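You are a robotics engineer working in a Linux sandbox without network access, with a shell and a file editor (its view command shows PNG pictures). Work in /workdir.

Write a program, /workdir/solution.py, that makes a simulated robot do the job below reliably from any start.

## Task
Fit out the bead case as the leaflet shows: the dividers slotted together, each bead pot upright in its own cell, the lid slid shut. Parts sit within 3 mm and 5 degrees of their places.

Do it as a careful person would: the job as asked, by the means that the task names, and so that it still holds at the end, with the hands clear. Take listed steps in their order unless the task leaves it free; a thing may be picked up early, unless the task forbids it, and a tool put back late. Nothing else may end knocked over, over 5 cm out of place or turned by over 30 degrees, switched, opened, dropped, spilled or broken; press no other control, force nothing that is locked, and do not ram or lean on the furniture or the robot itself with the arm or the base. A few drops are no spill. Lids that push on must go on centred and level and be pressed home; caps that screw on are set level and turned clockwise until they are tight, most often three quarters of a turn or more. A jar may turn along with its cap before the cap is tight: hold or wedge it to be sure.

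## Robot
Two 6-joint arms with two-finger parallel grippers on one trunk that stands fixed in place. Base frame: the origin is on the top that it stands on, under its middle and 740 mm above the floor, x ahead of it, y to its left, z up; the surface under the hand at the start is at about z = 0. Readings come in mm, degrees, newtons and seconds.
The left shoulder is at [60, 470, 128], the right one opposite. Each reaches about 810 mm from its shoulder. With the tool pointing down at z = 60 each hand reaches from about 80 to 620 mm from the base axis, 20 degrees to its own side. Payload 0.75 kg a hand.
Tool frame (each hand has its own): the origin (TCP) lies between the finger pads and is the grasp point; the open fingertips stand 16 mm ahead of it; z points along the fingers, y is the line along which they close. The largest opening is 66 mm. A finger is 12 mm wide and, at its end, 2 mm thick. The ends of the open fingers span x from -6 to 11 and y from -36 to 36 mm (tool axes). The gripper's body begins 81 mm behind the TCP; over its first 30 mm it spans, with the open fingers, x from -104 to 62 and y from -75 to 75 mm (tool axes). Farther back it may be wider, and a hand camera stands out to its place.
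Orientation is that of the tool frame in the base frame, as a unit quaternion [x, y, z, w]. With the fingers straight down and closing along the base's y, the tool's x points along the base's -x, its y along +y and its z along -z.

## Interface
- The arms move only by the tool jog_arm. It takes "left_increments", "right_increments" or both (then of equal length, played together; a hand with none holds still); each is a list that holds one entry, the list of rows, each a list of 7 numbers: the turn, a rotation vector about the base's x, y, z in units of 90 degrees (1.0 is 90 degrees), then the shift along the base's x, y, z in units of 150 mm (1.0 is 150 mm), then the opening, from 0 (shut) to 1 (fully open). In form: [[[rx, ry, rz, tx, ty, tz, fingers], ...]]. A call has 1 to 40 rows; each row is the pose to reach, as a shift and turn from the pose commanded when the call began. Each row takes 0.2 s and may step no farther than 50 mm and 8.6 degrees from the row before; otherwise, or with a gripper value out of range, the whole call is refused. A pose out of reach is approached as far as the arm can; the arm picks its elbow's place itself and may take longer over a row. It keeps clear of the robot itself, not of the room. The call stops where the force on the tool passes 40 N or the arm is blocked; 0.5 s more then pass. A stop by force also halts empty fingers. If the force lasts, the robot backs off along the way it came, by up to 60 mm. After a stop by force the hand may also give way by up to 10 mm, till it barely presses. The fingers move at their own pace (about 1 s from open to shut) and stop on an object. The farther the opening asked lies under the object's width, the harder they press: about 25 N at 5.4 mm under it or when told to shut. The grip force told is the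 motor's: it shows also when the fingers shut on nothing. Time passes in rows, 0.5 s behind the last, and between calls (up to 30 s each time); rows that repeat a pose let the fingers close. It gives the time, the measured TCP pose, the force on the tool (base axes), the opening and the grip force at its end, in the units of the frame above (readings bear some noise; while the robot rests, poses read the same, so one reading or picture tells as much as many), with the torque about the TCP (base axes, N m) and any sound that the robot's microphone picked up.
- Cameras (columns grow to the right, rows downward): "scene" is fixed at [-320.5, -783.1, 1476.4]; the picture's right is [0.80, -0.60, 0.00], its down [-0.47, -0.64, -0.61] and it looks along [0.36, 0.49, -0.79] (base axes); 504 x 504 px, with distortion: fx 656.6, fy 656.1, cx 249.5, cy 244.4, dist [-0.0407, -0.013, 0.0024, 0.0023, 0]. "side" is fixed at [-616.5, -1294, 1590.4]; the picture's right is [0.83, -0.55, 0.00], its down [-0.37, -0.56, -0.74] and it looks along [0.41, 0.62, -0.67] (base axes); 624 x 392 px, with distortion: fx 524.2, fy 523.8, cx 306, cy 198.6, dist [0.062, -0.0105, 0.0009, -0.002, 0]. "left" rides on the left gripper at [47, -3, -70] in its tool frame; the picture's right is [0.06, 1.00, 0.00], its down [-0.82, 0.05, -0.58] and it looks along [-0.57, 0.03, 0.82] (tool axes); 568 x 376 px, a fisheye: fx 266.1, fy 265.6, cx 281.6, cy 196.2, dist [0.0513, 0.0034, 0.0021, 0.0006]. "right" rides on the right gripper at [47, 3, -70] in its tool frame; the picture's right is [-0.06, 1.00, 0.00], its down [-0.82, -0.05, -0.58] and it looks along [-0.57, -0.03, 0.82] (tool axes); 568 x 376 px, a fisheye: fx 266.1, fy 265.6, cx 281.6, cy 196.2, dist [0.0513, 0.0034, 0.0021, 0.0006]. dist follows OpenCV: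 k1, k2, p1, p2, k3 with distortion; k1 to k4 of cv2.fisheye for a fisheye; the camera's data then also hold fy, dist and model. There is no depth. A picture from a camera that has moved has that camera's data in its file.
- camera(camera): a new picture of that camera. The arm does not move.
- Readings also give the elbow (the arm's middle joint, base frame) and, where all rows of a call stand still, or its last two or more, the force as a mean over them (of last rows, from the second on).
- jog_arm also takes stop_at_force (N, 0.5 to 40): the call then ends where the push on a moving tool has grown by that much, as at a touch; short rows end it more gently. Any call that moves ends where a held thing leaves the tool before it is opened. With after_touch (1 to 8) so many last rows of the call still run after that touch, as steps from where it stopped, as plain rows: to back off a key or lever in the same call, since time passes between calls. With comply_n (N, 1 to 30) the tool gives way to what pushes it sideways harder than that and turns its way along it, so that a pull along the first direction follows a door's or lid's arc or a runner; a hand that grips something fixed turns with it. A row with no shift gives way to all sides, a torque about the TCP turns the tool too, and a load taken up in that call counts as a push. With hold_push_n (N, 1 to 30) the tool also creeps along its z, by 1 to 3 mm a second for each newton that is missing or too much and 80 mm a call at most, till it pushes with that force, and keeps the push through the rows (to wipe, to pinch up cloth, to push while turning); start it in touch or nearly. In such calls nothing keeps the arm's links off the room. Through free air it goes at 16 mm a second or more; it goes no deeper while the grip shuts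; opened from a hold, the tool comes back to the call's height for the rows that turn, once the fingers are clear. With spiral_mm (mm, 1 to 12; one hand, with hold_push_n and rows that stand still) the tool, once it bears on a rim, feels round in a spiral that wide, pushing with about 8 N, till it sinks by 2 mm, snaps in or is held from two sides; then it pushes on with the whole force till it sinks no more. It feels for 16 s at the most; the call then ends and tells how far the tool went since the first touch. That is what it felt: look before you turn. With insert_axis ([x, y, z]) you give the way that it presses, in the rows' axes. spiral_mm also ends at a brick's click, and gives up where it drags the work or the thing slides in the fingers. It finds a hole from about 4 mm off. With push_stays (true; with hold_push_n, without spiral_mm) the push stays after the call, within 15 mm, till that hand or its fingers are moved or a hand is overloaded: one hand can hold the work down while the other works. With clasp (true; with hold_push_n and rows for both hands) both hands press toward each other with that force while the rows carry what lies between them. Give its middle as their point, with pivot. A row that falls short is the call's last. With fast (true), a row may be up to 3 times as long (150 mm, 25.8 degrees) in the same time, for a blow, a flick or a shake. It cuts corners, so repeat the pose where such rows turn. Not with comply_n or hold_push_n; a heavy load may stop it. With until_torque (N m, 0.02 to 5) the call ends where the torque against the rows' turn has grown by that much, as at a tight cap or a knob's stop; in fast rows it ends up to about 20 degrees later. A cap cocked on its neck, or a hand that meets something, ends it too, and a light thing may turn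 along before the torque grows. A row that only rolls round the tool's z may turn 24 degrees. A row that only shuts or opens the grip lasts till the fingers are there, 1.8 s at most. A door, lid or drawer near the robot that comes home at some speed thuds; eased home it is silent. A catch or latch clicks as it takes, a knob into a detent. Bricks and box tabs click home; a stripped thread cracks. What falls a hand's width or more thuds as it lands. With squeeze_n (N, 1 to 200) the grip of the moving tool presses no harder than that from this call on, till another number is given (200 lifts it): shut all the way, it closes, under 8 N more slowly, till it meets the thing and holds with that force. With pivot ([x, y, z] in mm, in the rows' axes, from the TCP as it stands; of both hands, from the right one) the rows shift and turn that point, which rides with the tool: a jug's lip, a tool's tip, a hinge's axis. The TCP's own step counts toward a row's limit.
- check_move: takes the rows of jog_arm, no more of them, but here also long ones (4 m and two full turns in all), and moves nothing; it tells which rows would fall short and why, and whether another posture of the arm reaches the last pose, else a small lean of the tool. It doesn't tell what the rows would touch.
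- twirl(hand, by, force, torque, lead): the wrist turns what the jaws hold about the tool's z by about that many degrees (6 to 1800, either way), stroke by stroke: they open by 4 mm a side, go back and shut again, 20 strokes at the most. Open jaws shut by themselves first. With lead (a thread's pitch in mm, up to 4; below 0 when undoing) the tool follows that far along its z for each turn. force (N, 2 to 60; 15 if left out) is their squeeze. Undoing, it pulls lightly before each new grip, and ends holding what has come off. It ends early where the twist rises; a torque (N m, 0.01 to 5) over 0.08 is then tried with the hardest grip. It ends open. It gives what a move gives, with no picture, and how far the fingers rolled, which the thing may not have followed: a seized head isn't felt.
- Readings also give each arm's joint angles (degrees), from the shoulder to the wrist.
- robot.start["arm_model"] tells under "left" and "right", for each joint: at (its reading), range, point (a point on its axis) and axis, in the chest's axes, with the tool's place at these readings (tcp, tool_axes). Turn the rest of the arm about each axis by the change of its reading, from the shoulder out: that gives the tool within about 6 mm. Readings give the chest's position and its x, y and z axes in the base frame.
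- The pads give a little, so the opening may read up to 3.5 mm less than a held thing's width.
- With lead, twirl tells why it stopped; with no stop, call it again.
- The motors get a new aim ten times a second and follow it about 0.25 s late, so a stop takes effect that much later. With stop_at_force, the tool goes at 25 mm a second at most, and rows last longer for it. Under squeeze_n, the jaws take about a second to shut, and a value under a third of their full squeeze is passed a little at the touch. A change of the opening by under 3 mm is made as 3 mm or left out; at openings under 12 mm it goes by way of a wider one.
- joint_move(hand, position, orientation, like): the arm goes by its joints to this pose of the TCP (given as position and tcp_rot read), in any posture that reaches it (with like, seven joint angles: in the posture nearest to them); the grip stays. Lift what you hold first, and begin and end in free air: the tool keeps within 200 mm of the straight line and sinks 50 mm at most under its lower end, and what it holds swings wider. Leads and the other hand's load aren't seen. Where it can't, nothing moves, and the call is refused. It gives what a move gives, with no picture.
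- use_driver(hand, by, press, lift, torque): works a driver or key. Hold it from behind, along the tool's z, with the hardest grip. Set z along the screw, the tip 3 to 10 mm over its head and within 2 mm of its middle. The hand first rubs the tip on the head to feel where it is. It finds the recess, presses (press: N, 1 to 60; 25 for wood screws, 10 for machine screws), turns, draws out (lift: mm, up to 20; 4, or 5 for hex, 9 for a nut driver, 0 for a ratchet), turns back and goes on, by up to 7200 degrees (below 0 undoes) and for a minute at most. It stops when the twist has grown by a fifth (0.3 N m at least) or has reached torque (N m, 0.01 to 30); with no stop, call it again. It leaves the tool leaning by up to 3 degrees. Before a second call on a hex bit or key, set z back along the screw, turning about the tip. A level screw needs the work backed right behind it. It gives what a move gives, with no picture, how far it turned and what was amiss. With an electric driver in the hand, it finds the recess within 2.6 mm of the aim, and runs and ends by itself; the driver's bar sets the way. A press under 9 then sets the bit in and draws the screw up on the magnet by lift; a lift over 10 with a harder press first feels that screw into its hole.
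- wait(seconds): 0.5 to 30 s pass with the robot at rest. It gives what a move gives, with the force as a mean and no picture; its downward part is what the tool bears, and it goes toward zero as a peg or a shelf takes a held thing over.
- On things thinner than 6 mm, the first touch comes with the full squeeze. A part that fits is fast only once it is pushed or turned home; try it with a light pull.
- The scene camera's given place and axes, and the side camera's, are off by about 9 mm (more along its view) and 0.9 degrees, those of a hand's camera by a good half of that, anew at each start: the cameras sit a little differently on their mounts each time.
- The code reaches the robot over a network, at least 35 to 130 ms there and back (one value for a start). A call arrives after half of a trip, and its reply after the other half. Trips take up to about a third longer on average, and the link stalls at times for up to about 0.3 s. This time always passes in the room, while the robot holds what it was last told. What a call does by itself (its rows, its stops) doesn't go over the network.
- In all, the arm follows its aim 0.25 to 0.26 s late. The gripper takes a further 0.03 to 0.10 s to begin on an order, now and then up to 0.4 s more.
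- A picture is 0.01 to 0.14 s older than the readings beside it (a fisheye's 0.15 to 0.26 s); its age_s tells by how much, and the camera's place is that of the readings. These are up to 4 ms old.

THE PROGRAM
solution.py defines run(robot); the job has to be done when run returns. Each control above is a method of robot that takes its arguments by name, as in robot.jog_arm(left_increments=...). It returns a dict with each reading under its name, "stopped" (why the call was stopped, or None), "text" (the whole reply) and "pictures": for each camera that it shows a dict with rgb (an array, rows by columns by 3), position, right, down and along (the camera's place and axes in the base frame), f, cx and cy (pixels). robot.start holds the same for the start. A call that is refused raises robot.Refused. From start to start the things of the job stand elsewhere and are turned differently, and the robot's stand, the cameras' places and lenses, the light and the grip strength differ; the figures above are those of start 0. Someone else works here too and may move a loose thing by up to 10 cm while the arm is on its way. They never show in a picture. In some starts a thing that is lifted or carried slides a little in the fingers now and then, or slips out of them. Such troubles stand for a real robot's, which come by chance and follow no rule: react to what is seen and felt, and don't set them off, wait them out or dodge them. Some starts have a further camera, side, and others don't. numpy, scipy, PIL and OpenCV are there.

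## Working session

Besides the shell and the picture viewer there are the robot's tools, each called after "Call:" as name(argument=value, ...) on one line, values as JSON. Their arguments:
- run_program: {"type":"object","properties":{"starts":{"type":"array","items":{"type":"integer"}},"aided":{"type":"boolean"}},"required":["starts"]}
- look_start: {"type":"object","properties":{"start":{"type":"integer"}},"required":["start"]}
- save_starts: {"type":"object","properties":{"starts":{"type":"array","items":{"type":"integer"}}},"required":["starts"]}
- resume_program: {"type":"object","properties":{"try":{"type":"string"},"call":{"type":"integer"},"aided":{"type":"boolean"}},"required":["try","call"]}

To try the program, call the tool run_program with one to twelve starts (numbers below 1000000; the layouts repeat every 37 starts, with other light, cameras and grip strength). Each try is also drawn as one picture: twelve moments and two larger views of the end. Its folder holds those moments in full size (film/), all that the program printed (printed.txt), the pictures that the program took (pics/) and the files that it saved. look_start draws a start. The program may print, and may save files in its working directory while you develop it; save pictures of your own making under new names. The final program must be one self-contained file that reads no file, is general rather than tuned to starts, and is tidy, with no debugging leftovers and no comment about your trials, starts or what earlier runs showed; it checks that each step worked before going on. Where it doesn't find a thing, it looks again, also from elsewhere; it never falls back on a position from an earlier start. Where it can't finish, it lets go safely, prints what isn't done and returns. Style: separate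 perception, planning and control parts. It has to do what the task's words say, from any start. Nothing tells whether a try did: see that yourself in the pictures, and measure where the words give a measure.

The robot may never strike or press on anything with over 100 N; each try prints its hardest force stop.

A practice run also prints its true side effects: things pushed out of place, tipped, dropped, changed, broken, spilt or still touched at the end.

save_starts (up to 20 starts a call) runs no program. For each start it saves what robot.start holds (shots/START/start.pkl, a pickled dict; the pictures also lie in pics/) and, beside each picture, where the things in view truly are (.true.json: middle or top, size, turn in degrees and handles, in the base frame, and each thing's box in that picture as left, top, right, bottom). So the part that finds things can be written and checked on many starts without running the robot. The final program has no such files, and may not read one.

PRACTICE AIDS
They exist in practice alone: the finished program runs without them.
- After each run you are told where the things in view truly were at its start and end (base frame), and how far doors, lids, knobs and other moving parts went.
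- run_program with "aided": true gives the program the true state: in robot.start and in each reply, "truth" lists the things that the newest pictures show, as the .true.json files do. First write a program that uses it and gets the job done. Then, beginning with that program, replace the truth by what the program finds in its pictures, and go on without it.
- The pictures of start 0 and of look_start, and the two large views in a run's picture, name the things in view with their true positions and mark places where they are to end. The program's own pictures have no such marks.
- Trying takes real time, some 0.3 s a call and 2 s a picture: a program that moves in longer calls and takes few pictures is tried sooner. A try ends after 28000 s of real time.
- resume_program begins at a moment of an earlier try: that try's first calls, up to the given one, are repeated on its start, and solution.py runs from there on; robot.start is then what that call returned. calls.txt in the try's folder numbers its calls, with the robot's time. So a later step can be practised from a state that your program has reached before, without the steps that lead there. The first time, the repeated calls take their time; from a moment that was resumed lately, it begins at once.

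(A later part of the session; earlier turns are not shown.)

```bash
cd /workdir && cat src/40_vision.py src/45_belief.py
```

```text
# ======================================================================================
# Perception: pictures and edges
# ======================================================================================

FINGER_OUTLINE = np.array([(-27.8, 7.1, -54), (-2.4, 0, 15.7), (7.6, 0, 15.7), (7.6, 1.4, 15.7),
                           (13.4, 15.1, -14.1), (17, 24, -26), (19, 45, -36), (0, 70, -50), (-40, 60, -80)])


class Colour:
    """A paint: its red-green and yellow-blue tint, its range of brightness, how pale it may look."""

    def __init__(self, red, yellow, dimmest=0, brightest=255, palest=1.0):
        self.tint, self.palest = np.array([red, yellow]), palest
        self.levels = math.log(dimmest + 10), math.log(brightest + 10)

    def distance(self, rgb, vivid=False):
        """How far colours are from this paint, in steps that can just be told apart."""
        level = rgb.mean(-1) + 10
        red, yellow = tint_of(rgb)
        size = self.tint @ self.tint
        palest = 1.0 if vivid and size > 0.03 else self.palest
        share = np.clip((red * self.tint[0] + yellow * self.tint[1]) / (size + 1e-9), palest, 1.5)
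        off = np.hypot(red - share * self.tint[0], yellow - share * self.tint[1])
        shade = np.log(level) - np.clip(np.log(level), *self.levels)
        return np.hypot(off / (0.016 + 0.1 * share * math.sqrt(size)), shade / 0.25)

    def likeness(self, rgb):
        return sum(0.5 / (1 + (self.distance(rgb, vivid) / 2) ** 4) for vivid in (False, True))


def tint_of(rgb):
    total = rgb.sum(-1) + 30
    return (rgb[..., 0] - rgb[..., 1]) / total, ((rgb[..., 0] + rgb[..., 1]) / 2 - rgb[..., 2]) / total


class Picture:
    """One picture of a hand camera with its fisheye lens."""

    def __init__(self, data, gains=1.0):
        self.rgb = cv2.GaussianBlur((data["rgb"] * gains).astype(np.float32), (0, 0), 0.6)
        self.focal, self.centre = np.array([data["f"], data["fy"]]), np.array([data["cx"], data["cy"]])
        self.lens = np.array(data["dist"], float)
        self.mask_fingers(None, 0)

    def project(self, points):
        radius = np.hypot(points[..., 0], points[..., 1]) + 1e-9
        angle = np.arctan2(radius, points[..., 2])
        k, a = self.lens, angle * angle
        bent = angle * (1 + a * (k[0] + a * (k[1] + a * (k[2] + a * k[3]))))
        return points[..., :2] * (bent / radius)[..., None] * self.focal + self.centre

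    def mask_fingers(self, tool, gap):
        """Notes for each pixel how far it is from the fingers and from the picture's rim."""
        rows, columns = self.rgb.shape[:2]
        free = np.zeros((rows, columns), np.uint8)
        cv2.circle(free, tuple(int(c) for c in self.centre), int(1.16 * self.focal[0]), 1, -1)
        free[[0, -1]], free[:, [0, -1]] = 0, 0
        for side in (-1, 1) if tool is not None else ():
            corners = (FINGER_OUTLINE + (0, gap / 2, 0)) * (1, side, 1)
            line = np.linspace(corners, np.roll(corners, -1, 0), 8, axis=1).reshape(-1, 3)
            cv2.fillPoly(free, [self.project(apply(tool, line)).round().astype(np.int32)], 0)
        self.room = cv2.distanceTransform(free, cv2.DIST_L2, 3)

    @staticmethod
    def sample(image, pixels):
        flat = pixels.reshape(-1, 2).astype(np.float32)
        count = len(flat)
        flat = np.pad(flat, ((0, -count % 1024 + 1024 * (count == 0)), (0, 0))).reshape(-1, 1024, 2)
        values = cv2.remap(image, flat, None, cv2.INTER_LINEAR, borderMode=cv2.BORDER_CONSTANT)
        return values.reshape(-1, *image.shape[2:])[:count].reshape(pixels.shape[:-1] + image.shape[2:])

    def ridges(self, trace, colour, reach, most=5):
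        """The likeliest colour steps along each normal: their offsets and strengths (0 to 1)."""
        steps = np.arange(-math.ceil(reach) - 2, math.ceil(reach) + 2.1, 0.5)
        line = trace.pixels[:, None] + steps[:, None] * trace.normals[:, None]
        beside = trace.normals[:, None, ::-1] * (1.3, -1.3)
        colours = sum(self.sample(self.rgb, line + k * beside) for k in (-1, 0, 1)) / 3
        change = colours[:, 4:-2] - colours[:, 2:-4]
        slope = np.linalg.norm(change - 0.4 * change.mean(2, keepdims=True), axis=2)
        before, here, after = slope[:, :-2], slope[:, 1:-1], slope[:, 2:]
        contrast = np.maximum(here - 1.0, 0) / (colours[:, 4:-4].mean(2) + 25)
        strength = contrast ** 2 / (contrast ** 2 + 0.045 ** 2) * (here >= before) * (here > after)
        strength *= self.sample(self.room, line[:, 4:-4]) > 2.0
        far, faint = colour.distance(colours), colour.distance(colours, vivid=True)
        behind, ahead = trace.covered[:, :1], trace.covered[:, 1:]
        inner, outer = np.where(behind, far[:, :-8], far[:, 8:]), np.where(behind, far[:, 8:], far[:, :-8])
        fading = np.where(behind, 1, -1) * (faint[:, 8:] - faint[:, :-8])
        border = (0.15 + 0.85 / (1 + (inner / 3.5) ** 4)) * np.clip(0.15 + 0.45 * fading, 0.05, 1)
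        within = 0.3 + 0.7 / (1 + (np.maximum(inner, outer) / 4) ** 4)
        strength *= np.where(behind != ahead, border, np.where(behind, within, 1.0))
        offsets = steps[4:-4] + np.clip((before - after) / (4 * (before - 2 * here + after) - 1e-6), -0.3, 0.3)
        best = np.argsort(-strength * (1 - 0.3 * (offsets / reach) ** 2), axis=1)[:, :most]
        return np.take_along_axis(offsets, best, 1), np.take_along_axis(strength, best, 1)


class Trace:
    """Where a shape's edges show in a picture, and how they move as its pose changes."""

    def __init__(self, picture, shape, pose, blocked):
        eye = inverse(pose)[:3, 3]
        points, tangents, groups = shape.contour(eye)
        in_view = apply(pose, points)
        pixels = picture.project(in_view)
        keep = np.flatnonzero((in_view[:, 2] > 10) & (picture.sample(picture.room, pixels) > 3.0))
        keep = keep[~blocked(in_view[keep])]
        points, tangents, groups, in_view, pixels = (a[keep] for a in (points, tangents, groups, in_view, pixels))
        motion = np.stack([picture.project(in_view + 0.01 * axis) - pixels for axis in pose[:3, :3].T], 2) / 0.01
        course = np.einsum("nij,nj->ni", motion, tangents)
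        normals = unit(course)[:, ::-1] * (1, -1)
        pull = np.einsum("ni,nij->nj", normals, motion)
        scale, speed = np.linalg.norm(pull, axis=1), np.linalg.norm(course, axis=1)
        aside = 1.8 * pull / scale[:, None] ** 2
        covered = np.stack([shape.hides(3 * (points + s * aside) - 2 * eye, eye, 0) for s in (-1, 1)], 1)
        covered &= shape.painted(points)[:, None]
        i, j = cKDTree(pixels).query_pairs(5.0, output_type="ndarray").T
        close = ((np.abs(((pixels[i] - pixels[j]) * normals[i]).sum(1)) < 2.2)
                 & (np.abs((normals[i] * normals[j]).sum(1)) > 0.97)
                 & (np.linalg.norm(np.cross(points[i] - points[j], tangents[i]), axis=1) > 1.5))
        crowded = np.isin(np.arange(len(points)), np.r_[i[close], j[close]])
        border = covered[:, 0] != covered[:, 1]
        lesser = np.where(border[i] != border[j], np.where(border[i], j, i), np.maximum(i, j))
        keep = (speed > 0.25 * scale) & ~np.isin(np.arange(len(points)), lesser[close])
        self.pixels, self.normals, self.groups = pixels[keep], normals[keep], groups[keep]
        self.covered, self.blur = covered[keep], np.hypot(0.25 + 0.5 * crowded, 0.15 * scale)[keep]
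        self.slopes = np.c_[np.radians(np.cross(points, pull)), pull][keep]
        self.share = (np.minimum(speed, 1.0) * np.where(border, 1.5, 0.6))[keep]

    def weights(self, trust):
        """The points of one edge err together, so a long edge counts for less than its sum."""
        return trust / (0.35 ** 2 + np.bincount(self.groups, trust)[self.groups] / 2 * self.blur ** 2)

    def weight(self, trust):
        return self.slopes.T @ (self.slopes * self.weights(trust)[:, None])


class Fit:
    """A pose found in a picture, with the weight of its evidence and how well the edges agree."""

    def __init__(self, pose, weight, pull, quality, count):
        self.pose, self.weight, self.pull, self.quality, self.count = pose, weight, pull, quality, count


def kinship(misses, strengths, width):
    return strengths * np.exp(-0.5 * np.square(misses / width))


def settle(trace, offsets, strengths, mean, spread, starts, widths):
    """Pulls each start toward the ridges near it; gives the steps and their scores."""
    stiffness, steps = np.linalg.inv(spread), starts
    for width in widths:
        misses = offsets - (steps @ trace.slopes.T)[..., None]
        near = kinship(misses, strengths, width)
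        total = near.sum(2) + 0.15
        weights = 0.3 * trace.share / width ** 2 / total
        normal = np.einsum("mn,ni,nj->mij", weights * near.sum(2), trace.slopes, trace.slopes, optimize=True)
        force = (weights * (near * misses).sum(2)) @ trace.slopes + (mean - steps) @ stiffness
        steps = steps + np.linalg.solve(normal + stiffness, force[..., None])[..., 0]
    near = kinship(offsets - (steps @ trace.slopes.T)[..., None], strengths, widths[-1]).max(2)
    strain = np.einsum("mi,ij,mj->m", steps - mean, stiffness, steps - mean)
    return steps, 0.4 * np.log(near + 0.15) @ trace.share - 0.5 * strain


def track(picture, shape, colour, expected, spread, blocked=lambda points: np.zeros(len(points), bool)):
    """Fits a shape whose pose in the camera is expected within the covariance spread."""
    pose, step, random = expected, np.zeros(6), np.random.default_rng(0)
    for radius in (40.0, 8.0, 3.0, 0.5):
        pose = pose @ twist(step)
        trace = Trace(picture, shape, pose, blocked)
        count = len(trace.pixels)
        if count < 8:
            return None
        search = np.linalg.inv(np.linalg.inv(spread) + 6 * trace.slopes.T @ trace.slopes / (count * radius ** 2))
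        doubt = np.percentile(np.sqrt(np.einsum("ni,ij,nj->n", trace.slopes, search, trace.slopes)), 85)
        if radius > 1 and doubt < radius / 5:
            step = np.zeros(6)
            continue
        offsets, strengths = picture.ridges(trace, colour, np.clip(3 * doubt, 3, 50))
        starts, width = np.zeros((1, 6)), max(0.8, doubt / 4)
        if doubt > 0.6:
            pool = random.standard_normal((1500, 6)) * random.uniform(0.3, 1.5, (1500, 1)) @ np.linalg.cholesky(search).T
            few = slice(None, None, 1 + count // 120)
            misses = (offsets[few] - (pool @ trace.slopes[few].T)[..., None]).astype(np.float32)
            scores = kinship(misses, strengths[few], width).max(2) @ trace.share[few]
            starts = np.r_[starts, pool[np.argsort(-scores)[:24]]]
        widths = np.geomspace(width, max(0.6, doubt / 15), 8)
        steps, scores = settle(trace, offsets, strengths, untwist(inverse(pose) @ expected), spread, starts, widths)
        step = steps[np.argmax(scores)]
    misses = offsets - (trace.slopes @ step)[:, None]
    near = kinship(misses, strengths, 0.6)
    miss, trust = np.take_along_axis(misses, near.argmax(1)[:, None], 1)[:, 0], near.max(1)
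    pull, quality = trace.slopes.T @ (trace.weights(trust) * miss), float(np.average(trust, weights=trace.share))
    return Fit(pose @ twist(step), trace.weight(trust), pull, quality, len(trust))
# ======================================================================================
# Perception: what is known of the arms and the things
# ======================================================================================

CAMERA_MOUNT = {"left": (-28.0, -26.4, 83.6, 47, -3, -70.2), "right": (-26.9, -28.55, 90.2, 47, 3, -70.6)}
ARM_DOUBT = {"offset": (2.5,) * 6, "flex": (0.01, 0.15, 0.8, 1.5, 2.0, 0.01), "base": (0.25,) * 3 + (3.0,) * 3,
             "mount": (0.6,) * 3 + (4.5, 4.5, 7.0), "slack": (0.06,) * 6}


class Belief:
    """One joint Gaussian over named blocks of six unknowns."""

    def __init__(self):
        self.mean, self.cov, self.blocks = np.zeros(0), np.zeros((0, 0)), {}

    def reset(self, name, doubt):
        if name not in self.blocks:
            self.blocks[name] = np.arange(6) + len(self.mean)
            self.mean, self.cov = np.pad(self.mean, (0, 6)), np.pad(self.cov, (0, 6))
        self.fade(name, 0.0, doubt)

    def fade(self, name, keep, doubt):
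        """Keeps a share of what is known of a block and adds new doubt."""
        i = self.blocks[name]
        self.mean[i] *= keep
        self.cov[i] *= keep
        self.cov[:, i] *= keep
        self.cov[i, i] += np.square(doubt)

    def widen(self, name, cov):
        self.cov[np.ix_(self.blocks[name], self.blocks[name])] += cov

    def save(self):
        return self.mean.copy(), self.cov.copy()

    def restore(self, saved):
        self.mean, self.cov = saved[0].copy(), saved[1].copy()

    def value(self, mean=None):
        mean = self.mean if mean is None else mean
        return lambda name: mean[self.blocks[name]]

    def linearise(self, pose_of, names, at):
        """The pose at a state, the state's entries that it depends on, and its slopes."""
        pose = pose_of(self.value(at))
        back, columns, slopes = inverse(pose), np.concatenate([self.blocks[n] for n in names]), []
        for column in columns:
            nudged = at.copy()
            nudged[column] += 1e-3
            slopes.append(untwist(back @ pose_of(self.value(nudged))) / 1e-3)
        return pose, columns, np.array(slopes).T

    def predict(self, pose_of, names):
        pose, columns, slopes = self.linearise(pose_of, names, self.mean)
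        return pose, slopes @ self.cov[np.ix_(columns, columns)] @ slopes.T + 1e-4 * np.eye(6)

    def absorb(self, pose_of, names, fit, around=None):
        """Takes in a fit; it is linearised at around, or else at its own outcome."""
        at = self.mean if around is None else around
        for _ in range(4):
            pose, columns, slopes = self.linearise(pose_of, names, at)
            cross = self.cov[:, columns] @ slopes.T
            miss = untwist(inverse(fit.pose) @ pose) + slopes @ (self.mean - at)[columns]
            gain = cross @ np.linalg.inv(np.eye(6) + fit.weight @ slopes @ cross[columns])
            mean = self.mean + gain @ (fit.pull - fit.weight @ miss)
            if around is not None or np.abs(mean - at).max() < 0.5:
                break
            at = mean
        cov = self.cov - gain @ fit.weight @ cross.T
        self.mean, self.cov = mean, (cov + cov.T) / 2


class Wrist:
    """Where one arm's tool and camera truly are, given its joint readings."""

    def __init__(self, belief, side, arm):
        self.belief, self.side, self.arm, self.q, self.gap = belief, side, arm, None, FULL_GAP
        self.mount_guess = twist(CAMERA_MOUNT[side])
        self.names = [(side, part) for part in ("offset", "flex", "base", "slack")]
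        self.forget()

    def forget(self):
        for part, doubt in ARM_DOUBT.items():
            self.belief.reset((self.side, part), doubt)

    def note(self, q, gap):
        """Takes new readings; the joints' play is partly new after a move."""
        if self.q is not None:
            keep = math.exp(-np.abs(q - self.q).max() / 20)
            doubt = np.multiply(ARM_DOUBT["slack"], math.sqrt(1 - keep ** 2))
            self.belief.fade((self.side, "slack"), keep, doubt)
        self.q, self.gap = q, gap

    def error(self, value, q):
        side = self.side
        return value((side, "offset")) + value((side, "flex")) * self.arm.loads(q) + value((side, "slack"))

    def base(self, value):
        return shift(*self.arm.shoulder) @ twist(value((self.side, "base"))) @ shift(*-self.arm.shoulder)

    def pose(self, value=None, q=None):
        value, q = value or self.belief.value(), self.q if q is None else q
        return self.base(value) @ self.arm.forward(q + self.error(value, q))

    def mount(self, value=None):
        return self.mount_guess @ twist((value or self.belief.value())((self.side, "mount")))

    def camera(self, value=None, q=None):
        return self.pose(value, q) @ self.mount(value)

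    def links(self, q):
        value = self.belief.value()
        return self.base(value), self.arm.links(q + self.error(value, q))

    def solids(self, q, gap):
        """The hand, the forearm and the upper arm as placed solids."""
        base, (elbow, wrist, _, tool) = self.links(q)
        return [(base @ tool, hand_solid(gap)), (base @ limb(elbow, wrist), post(36, -45, 325)),
                (base @ limb(self.arm.shoulder, elbow), post(45, -40, 330))]

    def readings(self, pose):
        """The joint readings at which the tool truly has this pose; None if out of reach."""
        value = self.belief.value()
        true = q = self.arm.solve(inverse(self.base(value)) @ pose)
        for _ in range(0 if true is None else 2):
            q = true - self.error(value, q)
        return q


class Thing:
    """A part whose pose is known relative to its carrier: the room, a wrist or another thing."""

    def __init__(self, belief, name, shape, colour):
        self.belief, self.name, self.shape, self.colour = belief, name, shape, colour
        self.carrier, self.local, self.last_seen, self.fell = None, None, None, False
        belief.reset(name, np.ones(6))

    @property
    def names(self):
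        return [self.name] + (self.carrier.names if self.carrier else [])

    def put(self, pose, doubt, carrier=None):
        self.carrier = carrier
        self.local = inverse(carrier.pose()) @ pose if carrier else pose
        self.belief.reset(self.name, doubt)

    def lose(self):
        self.last_seen, self.fell = self.pose()[:3, 3], self.fell or isinstance(self.carrier, Wrist)
        self.carrier, self.local = None, None

    def loosen(self, doubt):
        """Adds doubt; for a held thing it is given in the axes of the fingertips."""
        slopes = np.eye(6)
        if isinstance(self.carrier, Wrist):
            tips = inverse(self.local) @ shift(*TIP)
            slopes = np.array([untwist(tips @ twist(step) @ inverse(tips)) for step in slopes]).T
        self.belief.widen(self.name, slopes @ np.diag(np.square(doubt)) @ slopes.T)

    def pose(self, value=None):
        value = value or self.belief.value()
        pose = self.local @ twist(value(self.name))
        return self.carrier.pose(value) @ pose if self.carrier else pose
```

```bash
cd /workdir && cat src/50_world.py
```

```text
# ======================================================================================
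# Perception: finding the things of the job
# ======================================================================================

SIDES = ("left", "right")
BOARD_TOP, CASE_FLOOR, DIVIDER_HIGH, LID_REST = 12.0, 5.2, 14.0, 8.0
WOOD_RGB = np.array([162.0, 138.0, 103.0])
WOOD, GREEN_MAT = Colour(0.062, 0.12, 25, 255, 0.75), Colour(-0.09, -0.016, 15, 100, 0.6)
PALE_WOOD, DARK_WOOD = Colour(0.02, 0.067, 60, 255, 0.8), Colour(0.07, 0.075, 0, 95, 0.5)
POT_COLOURS = {"red": Colour(0.38, 0.17, 20, 255, 0.45), "orange": Colour(0.235, 0.255, 30, 255, 0.5),
               "yellow": Colour(0.07, 0.32, 40, 255, 0.45), "green": Colour(-0.28, 0.08, 25, 255, 0.35),
               "teal": Colour(-0.26, -0.13, 30, 255, 0.38), "blue": Colour(-0.075, -0.31, 25, 255, 0.4),
               "purple": Colour(0.115, -0.22, 25, 255, 0.45), "pink": Colour(0.205, 0.015, 50, 255, 0.5),
               "white": Colour(-0.006, 0.002, 85, 255)}
CASE_RIM = np.r_[lattice((-80, 80), np.linspace(-80, 80, 9), (58,)), lattice(np.linspace(-70, 70, 9), (92,), (58,))]


def level_doubt(across, about, up=0.1):
    """The doubt about a thing that stands on a level top."""
    return np.array([0.05, 0.05, about, across, across, up])


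def lying_doubt(across, about):
    """The doubt about a pot on its side; its own x axis points down."""
    return np.array([about, 1.0, 0.1, 0.6, across, across])


def free_doubt(across, about):
    return np.array([about] * 3 + [across] * 3, float)


def is_pot(thing):
    return isinstance(thing.shape, PotShape)


class View:
    """A hand camera's picture together with the arms' readings at that moment."""

    def __init__(self, world, side, data):
        self.side, self.data, self.wrist = side, data, world.wrists[side]
        self.q, self.gap = self.wrist.q, self.wrist.gap
        self.other = world.wrists[world.other(side)]
        self.other_q, self.other_gap = self.other.q, self.other.gap
        self.develop(world.gains[side])

    def develop(self, gains):
        self.gains, self.picture = gains, Picture(self.data, gains)
        self.picture.mask_fingers(inverse(self.wrist.mount()), self.gap)

    def camera(self, value=None):
        return self.wrist.camera(value, self.q)

    def locate(self, points, blocked=None):
        """The pixels of points in the room, and which of them show."""
        in_view = apply(inverse(self.camera()), points)
        pixels = self.picture.project(in_view)
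        seen = (Picture.sample(self.picture.room, pixels) > 2) & (in_view[..., 2] > 20)
        if blocked:
            seen[seen] = ~blocked(in_view[seen])
        return pixels, seen

    def fullness(self, points):
        """Grows with the share of the points that show and with their nearness."""
        return self.locate(points)[1].mean() / math.dist(self.camera()[:3, 3], points.mean(0))


class Mosaic:
    """Several views laid over each other on level planes, within a region (x0, x1, y0, y1)."""

    def __init__(self, world, views, region, step, screened=True):
        self.views, self.step, self.planes = views, step, {}
        self.xs, self.ys = np.arange(region[0], region[1], step), np.arange(region[2], region[3], step)
        self.screens = [screened and world.screen(view, None) for view in views]

    def plane(self, z):
        """For each sighting of a grid point: the point's number, its colour and a weight."""
        if z not in self.planes:
            points, sightings = lattice(self.xs, self.ys, [z]), []
            for view, blocked in zip(self.views, self.screens):
                pixels, seen = view.locate(points, blocked)
                distances = np.linalg.norm(points[seen] - view.camera()[:3, 3], axis=1)
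                sightings.append((np.flatnonzero(seen), Picture.sample(view.picture.rgb, pixels[seen]),
                                  np.minimum(1, (300 / distances) ** 3)))
            self.planes[z] = [np.concatenate(column) for column in zip(*sightings)]
        return self.planes[z]

    def sweep(self, thing, height, yaws, most):
        """The level poses that best suit a thing's colour, the best first."""
        inside, around, size = thing.shape.inside, thing.shape.around, (len(self.xs), len(self.ys))
        points = np.r_[inside, around]
        shares = np.r_[np.full(len(inside), 1 / len(inside)), np.full(len(around), -0.7 / max(len(around), 1))]
        rim = math.ceil(np.hypot(*points[:, :2].T).max() / self.step) + 1
        scores = np.zeros((len(yaws), *size))
        for z in np.unique(points[:, 2]):
            numbers, colours, weights = self.plane(height + z)
            total = np.bincount(numbers, weights * (thing.colour.likeness(colours) - 0.2), math.prod(size))
            layer = np.pad((total / (0.3 + np.bincount(numbers, weights, math.prod(size)))).reshape(size), rim)
            chosen = points[:, 2] == z
            for k, yaw in enumerate(yaws):
                cells = np.rint(apply(turn(z=yaw), points[chosen])[:, :2] / self.step).astype(int) + rim
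                for (i, j), share in zip(cells, shares[chosen]):
                    scores[k] += share * layer[i:i + size[0], j:j + size[1]]
        poses, apart_by = [], np.clip(np.ptp(inside, axis=0)[:2] * 0.7, 22, 60) * (0.6 if thing.shape.slim else 1, 1)
        while len(poses) < most and scores.max() > 0.08:
            k, i, j = np.unravel_index(np.argmax(scores), scores.shape)
            poses.append(shift(self.xs[i], self.ys[j], height) @ turn(z=yaws[k]))
            offsets = apply(inverse(poses[-1]), lattice(self.xs, self.ys, [0]))[:, :2] / apart_by
            scores[:, np.linalg.norm(offsets, axis=1).reshape(size) < 1] = -1
        return poses


class World:
    """Everything that the program knows of the room, learnt from the hand cameras."""

    def __init__(self, arms):
        self.belief = Belief()
        self.wrists = {side: Wrist(self.belief, side, arms[side]) for side in SIDES}
        self.gains, self.casts = {side: np.ones(3) for side in SIDES}, {side: [] for side in SIDES}
        thing = functools.partial(Thing, self.belief)
        self.case, self.board = thing("case", case_shape(), WOOD), thing("board", board_shape(), GREEN_MAT)
        self.lid = thing("lid", lid_shape(), DARK_WOOD)
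        self.long = [thing(f"long divider {k}", divider_shape(174.6, (-30, 30)), PALE_WOOD) for k in (1, 2)]
        self.short = [thing(f"short divider {k}", divider_shape(150.4), DARK_WOOD) for k in (1, 2)]
        self.pots = [thing(f"{name} pot", PotShape(), colour) for name, colour in POT_COLOURS.items()]
        self.parts = [*self.long, *self.short, self.lid, *self.pots]

    @staticmethod
    def other(side):
        return SIDES[side == "left"]

    def note(self, reply):
        for side, wrist in self.wrists.items():
            wrist.note(wrist.arm.joints(reply), reply[side + "_finger_gap"])

    def placed(self, *without):
        """The loose things whose places are known, as placed solids."""
        return [(thing.pose(), thing.shape) for thing in (self.case, *self.parts)
                if thing.local is not None and thing not in without]

    def screen(self, view, thing):
        """A test for points, in the camera's frame, that the other arm or another thing hides."""
        back = inverse(view.camera())
        placed = [(back @ pose, solid) for pose, solid in self.placed(thing) + view.other.solids(view.other_q, view.other_gap)]
        placed = [(inverse(pose), apply(pose, solid.middle), solid) for pose, solid in placed]

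        def blocked(points):
            result, rays = np.zeros(len(points), bool), unit(points)
            for relation, middle, solid in placed:
                near = np.flatnonzero(middle @ middle - np.maximum(rays @ middle, 0) ** 2 < solid.radius ** 2)
                if len(near):
                    result[near] |= solid.hides(apply(relation, points[near]), relation[:3, 3], 0.4)
            return result
        return blocked

    @staticmethod
    def relation(view, thing):
        """A thing's pose in a camera as a function of the unknowns, and the blocks it uses."""
        names = list(dict.fromkeys([*view.wrist.names, (view.side, "mount"), *thing.names]))
        return (lambda value: inverse(view.camera(value)) @ thing.pose(value)), names

    def see(self, view, thing, enough):
        """Fits a thing near where it is expected, and learns from a good fit. None if it does not show."""
        if not view.locate(apply(thing.pose(), thing.shape.skin))[1].any():
            return None
        pose_of, names = self.relation(view, thing)
        expected, spread = self.belief.predict(pose_of, names)
        fit = track(view.picture, thing.shape, thing.colour, expected, 1.5 * spread, self.screen(view, thing))
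        if fit is None or fit.count < thing.shape.least:
            return None
        if fit.quality >= enough:
            self.belief.absorb(pose_of, names, fit)
        return fit

    def follow(self, views, thing, roams, enough):
        """Fits a thing that may have moved by one of the roams, preferring the first ones.

        Gives the quality of the fit, or None if no view shows the thing."""
        before, outcomes, counts = self.belief.save(), [], []
        for rank, roam in enumerate(roams):
            thing.loosen(roam)
            fits = [fit for view in views if (fit := self.see(view, thing, enough - 0.05))]
            if fits:
                counts.append(sum(fit.count for fit in fits))
                quality = sum(fit.quality * fit.count for fit in fits) / max(counts[-1], 0.8 * counts[0])
                outcomes.append((quality - 0.07 * rank, quality, self.belief.save()))
            self.belief.restore(before)
            if not outcomes or max(outcome[0] for outcome in outcomes) > 0.72 - 0.14 * rank:
                break
        _, quality, after = max(outcomes, key=lambda outcome: outcome[0], default=(0, None, before))
        if outcomes and quality >= enough:
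            self.belief.restore(after)
        return quality

    def vagueness(self, view, thing):
        """How far off, in mm, a thing's outline might be after a fit in this view."""
        trace = Trace(view.picture, thing.shape, inverse(view.camera()) @ thing.pose(), self.screen(view, thing))
        lever = np.r_[[math.radians(thing.shape.radius)] * 3, 1, 1, 1]
        weight = trace.weight(np.minimum(trace.share, 1)) / np.outer(lever, lever) + np.eye(6) / 9
        return math.sqrt(np.linalg.inv(weight).trace())

    def see_fingers(self, view):
        """Learns how the camera sits on the hand from the fingers in its picture."""
        pose_of, names = (lambda value: inverse(view.wrist.mount(value))), [(view.side, "mount")]
        fit = track(Picture(view.data), fingers_shape(view.gap), WOOD, *self.belief.predict(pose_of, names))
        if fit is None or fit.quality < 0.5:
            return False
        self.belief.absorb(pose_of, names, fit)
        view.develop(view.gains)
        return True

    def balance(self, view):
        """Learns a camera's colour cast from the case's rim."""
        pixels, seen = view.locate(apply(self.case.pose(), CASE_RIM))
        colours = Picture.sample(view.picture.rgb, pixels[seen]) / view.gains
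        if len(colours) > 8 and np.median(colours, 0).max() < 240:
            gains = WOOD_RGB / np.median(colours, 0)
            self.casts[view.side].append(gains / gains.mean())
            self.gains[view.side] = np.median(self.casts[view.side], 0)

    def recalibrate(self, views):
        """Fits all views anew and learns the arms' errors again, linearised at what is known now."""
        facts, now = [], self.belief.value()
        for view in views:
            view.develop(self.gains[view.side])
            pose_of, names = (lambda value, wrist=view.wrist: inverse(wrist.mount(value))), [(view.side, "mount")]
            if view.gap > 60 and sum(fact[2] == names for fact in facts) < 3:
                fit = track(Picture(view.data), fingers_shape(view.gap), WOOD, pose_of(now), np.eye(6))
                facts.append((view, pose_of, names, fit))
            for thing, doubt in ((self.case, free_doubt(3.5, 0.85)), (self.board, free_doubt(1.7, 0.4))):
                pose_of, names = self.relation(view, thing)
                fit = track(view.picture, thing.shape, thing.colour, pose_of(now), np.diag(doubt ** 2), self.screen(view, thing))
                facts.append((view, pose_of, names, fit))
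        readings = [(wrist, wrist.q, wrist.gap) for wrist in self.wrists.values()]
        for _ in range(2):
            around = self.belief.mean.copy()
            for wrist in self.wrists.values():
                wrist.forget()
            for thing in (self.case, self.board):
                self.belief.reset(thing.name, level_doubt(30, 10))
            for view, pose_of, names, fit in facts:
                view.wrist.note(view.q, view.gap)
                if fit is not None and fit.quality > 0.58 and fit.count > 60:
                    self.belief.absorb(pose_of, names, fit, around)
            for wrist, q, gap in readings:
                wrist.note(q, gap)

    def adopt(self, thing, guesses, views, enough=0.5, good=1.0, looks=3):
        """Tries guesses (pose, doubt) in the fullest views and keeps the best; gives its quality."""
        before = self.belief.save()
        best, best_quality = (thing.local, thing.carrier, before), 0.0
        for pose, doubt in guesses:
            self.belief.restore(before)
            thing.put(pose, doubt)
            points, seen = apply(pose, thing.shape.skin), {}
            for view in sorted(views, key=lambda view: -view.fullness(points)):
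                if fit := self.see(view, thing, 0.35):
                    seen[view] = fit.quality
                if len(seen) == looks or max(seen.values(), default=1) < (0.25, 0.4)[len(seen) > 1]:
                    break
            quality = np.mean(list(seen.values())) - 0.05 / len(seen) if seen else 0.0
            if quality > max(best_quality, enough) and self.plausible(thing, seen):
                best, best_quality = (thing.local, None, self.belief.save()), quality
                if quality >= good:
                    break
        thing.local, thing.carrier, after = best
        self.belief.restore(after)
        return best_quality

    def plausible(self, thing, views):
        """A part lies within no other, and a pot has its own colour."""
        if thing not in self.parts:
            return True
        if Solids(self.placed(thing)).gap(apply(thing.pose(), thing.shape.inside)) < (4 if thing.shape.slim else 1):
            return False
        paints = [paint for view in views if (paint := self.paint(view, thing)) is not None] if is_pot(thing) else []
        return not paints or min(self.pots, key=lambda pot: pot.colour.distance(np.array(paints)).mean()) is thing

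    def paint(self, view, pot):
        """The colour that a pot shows; None if it is mostly hidden."""
        pixels, seen = view.locate(apply(pot.pose(), pot.shape.inside), self.screen(view, pot))
        return np.median(Picture.sample(view.picture.rgb, pixels[seen]), 0) if seen.mean() > 0.8 else None

    def cap_evidence(self, view, pot):
        """Above zero if the end that is taken for the cap has the neck line and no beads."""
        eye = apply(inverse(pot.pose()), view.camera()[:3, 3])
        angles = math.atan2(eye[1], eye[0]) + np.linspace(-0.8, 0.8, 25)
        heights = np.arange(6.0, 17.1, 0.5)
        marks = []
        for end in (1, -1):
            points = np.array([[(17 * math.cos(a), 17 * math.sin(a), end * z) for z in heights] for a in angles])
            pixels, seen = view.locate(apply(pot.pose(), points))
            if not seen.all():
                return 0.0
            change = np.diff(np.log(Picture.sample(view.picture.rgb, pixels) + 10), axis=1)
            common = change.mean(0)
            marks.append(np.abs(common[heights[1:] < 13]).mean() - np.abs(change - common)[:, heights[1:] > 12].mean())
        return 100 * (marks[0] - marks[1])

    def ground(self, point):
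        """The height of what lies under a point: the case's floor, the board or the table."""
        for thing, half, height in ((self.case, (76, 88), BOARD_TOP + CASE_FLOOR), (self.board, (160, 400), BOARD_TOP)):
            if (np.abs(apply(inverse(thing.pose()), point)[:2]) < half).all():
                return height
        return 0.0

    def pot_guesses(self, pot, point, across=5.0):
        """A pot near a point may stand or lie; one that fell may also stand on its cap."""
        place = shift(point[0], point[1], self.ground(point))
        lying = [(place @ shift(z=17.7) @ turn(z=yaw) @ turn(y=90), lying_doubt(across, 18)) for yaw in range(0, 360, 45)]
        standing = [(place @ shift(z=20) @ flip, level_doubt(across, 0.1, 0.4)) for flip in (turn(), turn(x=180))]
        return [standing[0], *lying] + standing[1:] * pot.fell

    def find_case(self, view, x, y):
        """Looks through a view for the case, somewhere about a point."""
        mosaic = Mosaic(self, [view], (x - 260, x + 260, y - 380, y + 380), 5.0, screened=False)
        poses = mosaic.sweep(self.case, BOARD_TOP, range(-30, 31, 6), 3)
        return self.adopt(self.case, [(pose, level_doubt(15, 5)) for pose in poses], [view], enough=0.55, looks=1) > 0

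    def find(self, things, views, region):
        """Looks through views for things whose places are not known."""
        mosaic = Mosaic(self, views, region, 3.5)
        yaws = heading(self.board.pose()) + np.arange(-12, 13, 4)
        for thing in things:
            if is_pot(thing):
                guesses = [guess for pose in mosaic.sweep(thing, 24, [0], 3) for guess in self.pot_guesses(thing, pose[:3, 3])]
            else:
                height = BOARD_TOP + (LID_REST if thing is self.lid else DIVIDER_HIGH)
                guesses = [(pose, level_doubt(4, 2.5)) for pose in mosaic.sweep(thing, height, yaws, 8)]
            self.adopt(thing, guesses, views, enough=0.38, good=0.52)
```

```bash
cd /workdir && cat src/55_planner.py
```

```text
# ======================================================================================
# Planning
# ======================================================================================

SAFE_HEIGHT, OVER_POTS = 80.0, 62.0
FOOT_BARRED, FOOT_FREE = 160.0, 210.0
LONG_SLOTS = [shift(x, 0, CASE_FLOOR + DIVIDER_HIGH) for x in (26, -26)]
SHORT_SLOTS = [shift(0, y, CASE_FLOOR + DIVIDER_HIGH) @ turn(z=90) for y in (30, -30)]
CELLS = [shift(x, y, CASE_FLOOR + 20) for x in (52, 0, -52) for y in (60, 0, -60)]
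LID_SHUT, LID_AT_MOUTH, MOUTH_MIDDLE = shift(0, -4, 48.0), 184.0, 2.6
GROUND = Solid([(-900, 900, -1200, 1200, -200, -BOARD_TOP), (-160, 160, -400, 400, -BOARD_TOP, 0)])
WALLS = Solid([(375, 600, -1200, 1200, -20, 1200), (-900, 600, 680, 900, -20, 1200)])
LEAFLET = shift(185, 30, -BOARD_TOP) @ turn(y=30), Solid([(0, 150, -177, 177, 0, 380)])
UNEXPLORED = Solid([(-900, 900, -1200, 1200, -200, 105), (530, 900, -1200, 1200, 0, 1200), (-900, 900, 640, 900, 0, 1200)])


@dataclass
class Handling:
    """How a kind of part is held: its grips (tool pose, cost), symmetries and widths."""
    grips: list
    spins: list
    width: float
    approach_gaps: tuple
    release_gaps: tuple


def pinch(point, yaw=0.0, pitch=0.0, roll=0.0, beyond=0.0):
    """The tool's pose with the middle of its fingertips at a point, or a little beyond it."""
    return shift(*point) @ downward(yaw, pitch, roll) @ shift(z=beyond) @ shift(*-TIP)


BRACE = pinch((0, 101, 44), -90, -22)
POT_HANDLING = Handling(
    [(pinch((0, 0, 13.5), 0, pitch, roll), abs(pitch) / 80 + abs(roll) / 50)
     for pitch in (0, -12, 12, -24, 24) for roll in (0, -5, 5)]
    + [(pinch((0, 0, 13), 0, pitch, beyond=2), 0.4) for pitch in (-45, 45, -55, 55)]
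    + [(pinch((0, 0, 0), 0, pitch, beyond=4), 0.2) for pitch in (-90, 90, -75, 75, -105, 105)]
    + [(pinch((0, 0, -11), 0, pitch, beyond=2), 0.4) for pitch in (-130, 130, 180)],
    [turn(z=yaw) for yaw in range(0, 360, 15)], 35.0, (58, 50, 43), (46, 41, 38.6))
DIVIDER_HANDLING = Handling(
    [(pinch((0, 0, 1), 90, pitch), abs(pitch) / 80) for pitch in (0, -12, 12, -24, 24, -34, 34)],
    [turn(), turn(z=180)], 4.0, (24, 16), (15,))
LID_HANDLING = Handling(
    [(pinch((0, -75, 7), yaw, pitch), abs(pitch) / 80) for yaw in (0, 180) for pitch in (0, -12, 12)],
    [turn()], 13.2, (34,), (24,))


def handling(thing):
    return POT_HANDLING if is_pot(thing) else DIVIDER_HANDLING if thing.shape.slim else LID_HANDLING


@dataclass
class Stance:
    """How an arm meets a part that lies at some pose."""
    cost: float
    spin: np.ndarray
    gap: float
    rise: float
    room: float


@dataclass
class Move:
    """One hand takes a part and sets it down at a pose."""
    side: str
    grip: np.ndarray
    take: Stance
    pose: np.ndarray
    leave: Stance


def strain(q):
    """A cost for an arm that is stretched out or whose wrist is nearly straight or much turned."""
    return 0.02 * max(0, 48 - q[2]) + 0.02 * max(0, 30 - q[4]) + 0.002 * abs(q[3]) + 0.0005 * abs(q[5])


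class Planner:
    """Chooses grips, places to look from and ways that keep clear of everything known."""

    def __init__(self, world, permits):
        self.world, self.permits, self.random = world, permits, np.random.default_rng(1)
        self.explored, self.stands, self.failures = False, {}, []

    def fixtures(self):
        placed = [(shift(), post(60, 0, 1200))]
        for wrist in self.world.wrists.values():
            foot = shift(*wrist.arm.shoulder[:2])
            placed += [(foot, post(108, 0, 20)), (foot, post(68, 0, 165))]
        if not self.explored:
            return placed + [(shift(), UNEXPLORED)]
        board = self.world.board.pose()
        return placed + list(self.stands.values()) + [(board, WALLS), (board @ LEAFLET[0], LEAFLET[1])]

    def note_stand(self, thing):
        """A part that is ready to hand rests on low holders; they stay in the way."""
        low, high = thing.shape.skin.min(0), thing.shape.skin.max(0)
        top = BOARD_TOP + LID_REST - thing.pose()[2, 3]
        self.stands[thing] = thing.pose(), Solid([(low[0] - 9, high[0] + 9, low[1], high[1], top - 20, top)])

    def obstacles(self, *without, extra=()):
        ground = [(self.world.board.pose(), GROUND)] if self.explored else []
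        return Solids(self.fixtures() + ground + self.world.placed(*without) + list(extra))

    def airspace(self, side, *without, other_at=()):
        """What an arm on its way must avoid, also wherever a pot may have been put meanwhile."""
        other = self.world.wrists[self.world.other(side)]
        arms = [(pose, Solid(solid.solid + (-20, 20) * 3, solid.rounding and solid.rounding + 20))
                for q in (other.q, *other_at) for pose, solid in other.solids(q, other.gap)]
        return self.obstacles(*without, extra=[*arms, (shift(), Solid([(-900, 900, -1200, 1200, -200, OVER_POTS)]))])

    def comfortable(self, side, q, foot_room=FOOT_FREE):
        """Whether each joint has some range to spare, with the elbow bent and the wrist unflipped."""
        arm = self.world.wrists[side].arm
        within = (arm.limits[:, 0] + 6 < q).all() and (q < arm.limits[:, 1] - 6).all()
        return within and q[2] > 27 and abs(q[3]) < 110 and q[4] > 15 and (q[2] < 100 or arm.foot_room(q) > foot_room)

    def reach(self, side, tool, foot_room=FOOT_FREE):
        q = self.world.wrists[side].readings(tool)
        return q if q is not None and self.comfortable(side, q, foot_room) else None

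    def allowed(self, side, tool, rise, gap):
        """Whether the robot lets a hand go down to a pose near its own foot, with a little to spare."""
        wrist = self.world.wrists[side]
        nearer = shift(*7 * unit((wrist.arm.shoulder - tool[:3, 3]) * (1, 1, 0))) @ tool
        postures = [wrist.readings(shift(z=height) @ nearer) for height in (rise + 100, rise, rise / 2, 0)]
        return all(q is not None for q in postures) and self.permits(side, postures, gap)

    def clearance(self, side, q, gap, solids, load=None):
        """How far an arm, its hand and the points of its load keep from the solids."""
        wrist = self.world.wrists[side]
        base, (elbow, joint, _, tool) = wrist.links(q)
        fingers, body = hand_skin(round(gap))
        tool = base @ tool
        limbs = solids.distances(apply(base, np.linspace(elbow, joint, 5))).min(0) - (65, 35, 35, 35, 40)
        room = min(solids.gap(apply(tool, fingers)), solids.gap(apply(tool, body)) - 5, limbs.min())
        return room if load is None else min(room, solids.gap(apply(tool, load)))

    def lifted(self, side, q, height):
        """A posture above another: straight above, or else swung up about the shoulder."""
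        tool = self.world.wrists[side].pose(q=q)
        straight = self.reach(side, shift(z=height) @ tool, FOOT_BARRED)
        return straight if straight is not None else q - (0, math.degrees(height / 550), 0, 0, 0, 0)

    def rest(self, side):
        """A posture in which an arm is out of the way."""
        arm = self.world.wrists[side].arm
        return arm.solve(shift(*arm.shoulder[:2] * (1, 0.92) + (270, 0), 280) @ downward())

    def line(self, side, a, b, step):
        """Postures on the straight way between two others, about a step apart at the tool."""
        arm = self.world.wrists[side].arm
        tools = np.array([arm.forward(q)[:3, 3] for q in np.linspace(a, b, 5)])
        count = math.ceil(max(np.linalg.norm(np.diff(tools, axis=0), axis=1).sum(), 4.5 * np.abs(b - a).max(), 1) / step)
        return np.linspace(a, b, count + 1)[1:]

    def path(self, side, goal, gap, thing=None):
        """Corners of a free way from an arm's posture to another."""
        wrist = self.world.wrists[side]
        solids = self.airspace(side, thing)
        load = thing and apply(inverse(wrist.pose()) @ thing.pose(), thing.shape.skin)

        def room(q):
            return min(self.clearance(side, q, gap, solids, load), wrist.arm.foot_room(q) - FOOT_FREE + 10)

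        ends = [(wrist.arm.forward(q), room(q) - 3) for q in (wrist.q, goal)]

        @functools.cache
        def leeway(a, b):
            """The least clearance on a leg; near either end, only what is less than there counts."""
            least = math.inf
            for q in self.line(side, np.array(a), np.array(b), 18):
                tool, here = wrist.arm.forward(q), room(q)
                if here < min(at_end + 0.15 * apart(tool, end)[0] for end, at_end in ends):
                    least = min(least, here)
                    if least < 8:
                        break
            return least

        ups, downs = ([tuple(self.lifted(side, q, h) if h else q) for h in (0, 35, 80, 150)] for q in (wrist.q, goal))
        middles = [(), (self.lifted(side, (wrist.q + goal) / 2, 120),), (self.rest(side),)]
        ways = sorted(itertools.product(range(3), range(4), range(4)), key=lambda way: 3 * way[0] + way[1] + way[2])
        for _ in range(40):
            near = (wrist.q, goal)[self.random.integers(2)]
            q = near + (self.rest(side) - near) * self.random.uniform(0, 0.6) + self.random.normal(0, 10, 6)
            if self.comfortable(side, q):
                ways += [(len(middles), k, k) for k in (0, 2)]
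                middles.append((q,))
        for margin, (middle, i, j) in itertools.product((20, 8), ways):
            corners = list(dict.fromkeys([ups[0], ups[i], *map(tuple, middles[middle]), downs[j], downs[0]]))
            if all(leeway(a, b) >= margin for a, b in zip(corners, corners[1:])):
                return np.array(corners)
        raise Trouble(f"the {side} arm has no free way")

    def stance(self, side, thing, pose, grip, gaps, solids):
        """The easiest way to have a part at a pose in a grip; None if there is none."""
        rise = max(SAFE_HEIGHT - apply(pose, thing.shape.skin)[:, 2].min(), 25)
        arm, options, best = self.world.wrists[side].arm, [], None
        for spin in handling(thing).spins:
            tool = pose @ spin @ grip
            aslant = abs(tool[2, 1]) > 0.2 or tool[2, 2] > -0.55
            if not aslant and (high := self.reach(side, shift(z=rise) @ tool, FOOT_BARRED)) is not None:
                if (low := self.reach(side, tool, FOOT_BARRED)) is not None:
                    cramped = max(0, FOOT_FREE - min(arm.foot_room(low), arm.foot_room(high)))
                    failed = sum(side == hand and np.less(apart(tool, tried), (15, 8)).all() for hand, tried in self.failures)
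                    options.append((strain(low) + 0.3 * strain(high) + 0.01 * cramped + 0.3 * failed, cramped, spin, low, high))
        for effort, cramped, spin, low, high in sorted(options, key=lambda option: option[0]):
            if best and effort >= best.cost:
                break
            headroom = self.clearance(side, high, gaps[0], solids)
            effort += 0.03 * max(0, 25 - headroom)
            for rank, gap in enumerate(gaps if headroom > 6 else ()):
                if best is None or effort + 0.15 * rank < best.cost:
                    room = self.clearance(side, low, gap, solids)
                    cost = effort + 0.15 * rank + 0.04 * max(0, 8 - room) + 0.25 * max(0, 2 - room)
                    if room > -2.5 and (best is None or cost < best.cost):
                        if not cramped or self.allowed(side, pose @ spin @ grip, rise, gap):
                            best = Stance(cost, spin, gap, rise, room)
        return best

    def route(self, thing, target, waystations):
        """The first move of the cheapest series that brings a part to a target, if need be by waystations."""
        kind, solids, wrists = handling(thing), self.obstacles(thing), self.world.wrists
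        poses = [thing.pose(), target, *waystations]
        holds = [(side, grip, cost) for side in SIDES for grip, cost in kind.grips]
        free_holds = range(len(holds))
        holds += [(side, inverse(poses[0]) @ wrists[side].pose(), 0) for side in SIDES if thing.carrier is wrists[side]]

        @functools.cache
        def stance(place, hold, taking):
            if place == 0 and len(holds) > len(free_holds):
                return Stance(0, turn(), 0, 0, 0) if hold not in free_holds else None
            side, grip, _ = holds[hold]
            gaps = kind.approach_gaps if taking else kind.release_gaps
            return self.stance(side, thing, poses[place], grip, gaps, solids)

        def moves(a, b):
            for hold in range(len(holds)) if a == 0 else free_holds:
                if (take := stance(a, hold, True)) and (leave := stance(b, hold, False)):
                    side, grip, cost = holds[hold]
                    yield 1 + cost + take.cost + leave.cost, Move(side, grip, take, poses[b], leave)

        last = 1 + min((holds[k][2] + end.cost for k in free_holds if (end := stance(1, k, False))), default=math.inf)
        ticket, done = itertools.count(), set()
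        queue = [(0, next(ticket), 0, None, 0, None)]
        while queue and last < math.inf:
            _, _, spent, origin, place, first = heapq.heappop(queue)
            if origin is not None and place not in done:
                cost, move = min(moves(origin, place), key=lambda option: option[0], default=(0, None))
                if move:
                    guess = spent + cost + last * (place != 1)
                    heapq.heappush(queue, (guess, next(ticket), spent + cost, None, place, first or move))
            elif place == 1 and origin is None:
                return first
            elif place not in done:
                done.add(place)
                for onward in range(1, len(poses)):
                    guess = spent + (1.8 + last if onward != 1 else 0)
                    heapq.heappush(queue, (guess, next(ticket), spent, place, onward, first))
        raise Trouble(f"no hand can bring the {thing.name} to its place")

    def free_places(self, thing):
        """Free places on the board or the table: some roomy, some that both arms reach."""
        board, case = self.world.board.pose(), self.world.case.pose()
        local = lattice(np.arange(-225, 140, 15.0), np.arange(-240, 380, 15.0), [25])
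        points = apply(board, local[np.abs(np.abs(local[:, 0]) - 160) > 24])
        points = points[(np.abs(apply(inverse(case), points)[:, :2]) > (84, 96)).any(1)]
        low = [(pose, Solid(solid.solid + (0, 0, 0, 0, 0, 30), solid.rounding)) for pose, solid in self.fixtures()]
        room = Solids(low + self.world.placed(thing)).distances(points).min(0)
        spans = np.array([np.linalg.norm((points - wrist.arm.shoulder)[:, :2], axis=1) for wrist in self.world.wrists.values()])
        spots = []
        for merit, count in ((np.minimum(room, 90) - 0.15 * np.abs(spans.min(0) - 400), 5),
                             (np.minimum(room, 45) - 0.4 * np.maximum(spans.max(0), 500), 4)):
            merit[room < 28] = -math.inf
            for _ in range(count):
                if merit.max() > -math.inf:
                    spots.append(points[np.argmax(merit)])
                    merit[np.linalg.norm(points - spots[-1], axis=1) < 55] = -math.inf
        return [shift(*spot[:2], self.world.ground(spot)) for spot in spots]

    def pot_waystations(self, pot):
        """Poses in which a pot may be stood or laid."""
        places = self.free_places(pot)
        stations = [place @ shift(z=20) for place in places]
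        if lean(pot.pose()) > 30:
            stations += [place @ shift(z=17.8) @ turn(z=yaw) @ turn(y=90) for place in places[:3] for yaw in range(0, 360, 60)]
        return stations

    def vantages(self, blank, target, merit, distances, slant=28, aside=0.0, other_at=(), count=30):
        """Postures from which a camera, as in the view blank, looks at a target; the best first."""
        side, options = blank.side, []
        solids = self.airspace(side, other_at=other_at)
        for _ in range(100 * count):
            attitude = downward(*self.random.uniform((-180, -slant, -slant), (180, slant, slant)))
            ray = unit(np.r_[self.random.uniform((-0.5, -aside), (-0.15, aside)), 1])
            eye = target - apply(attitude, ray) * self.random.uniform(*distances)
            q = self.reach(side, shift(*eye - apply(attitude, blank.wrist.mount_guess[:3, 3])) @ attitude)
            if q is not None and strain(q) < 0.5 and self.clearance(side, q, FULL_GAP, solids) > 25:
                view = copy.copy(blank)
                view.q, view.other_q, view.other_gap = q, blank.other.q, blank.other.gap
                options.append((merit(view), q))
                if len(options) == count:
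                    break
        return [q for _, q in sorted(options, key=lambda option: -option[0])]
```

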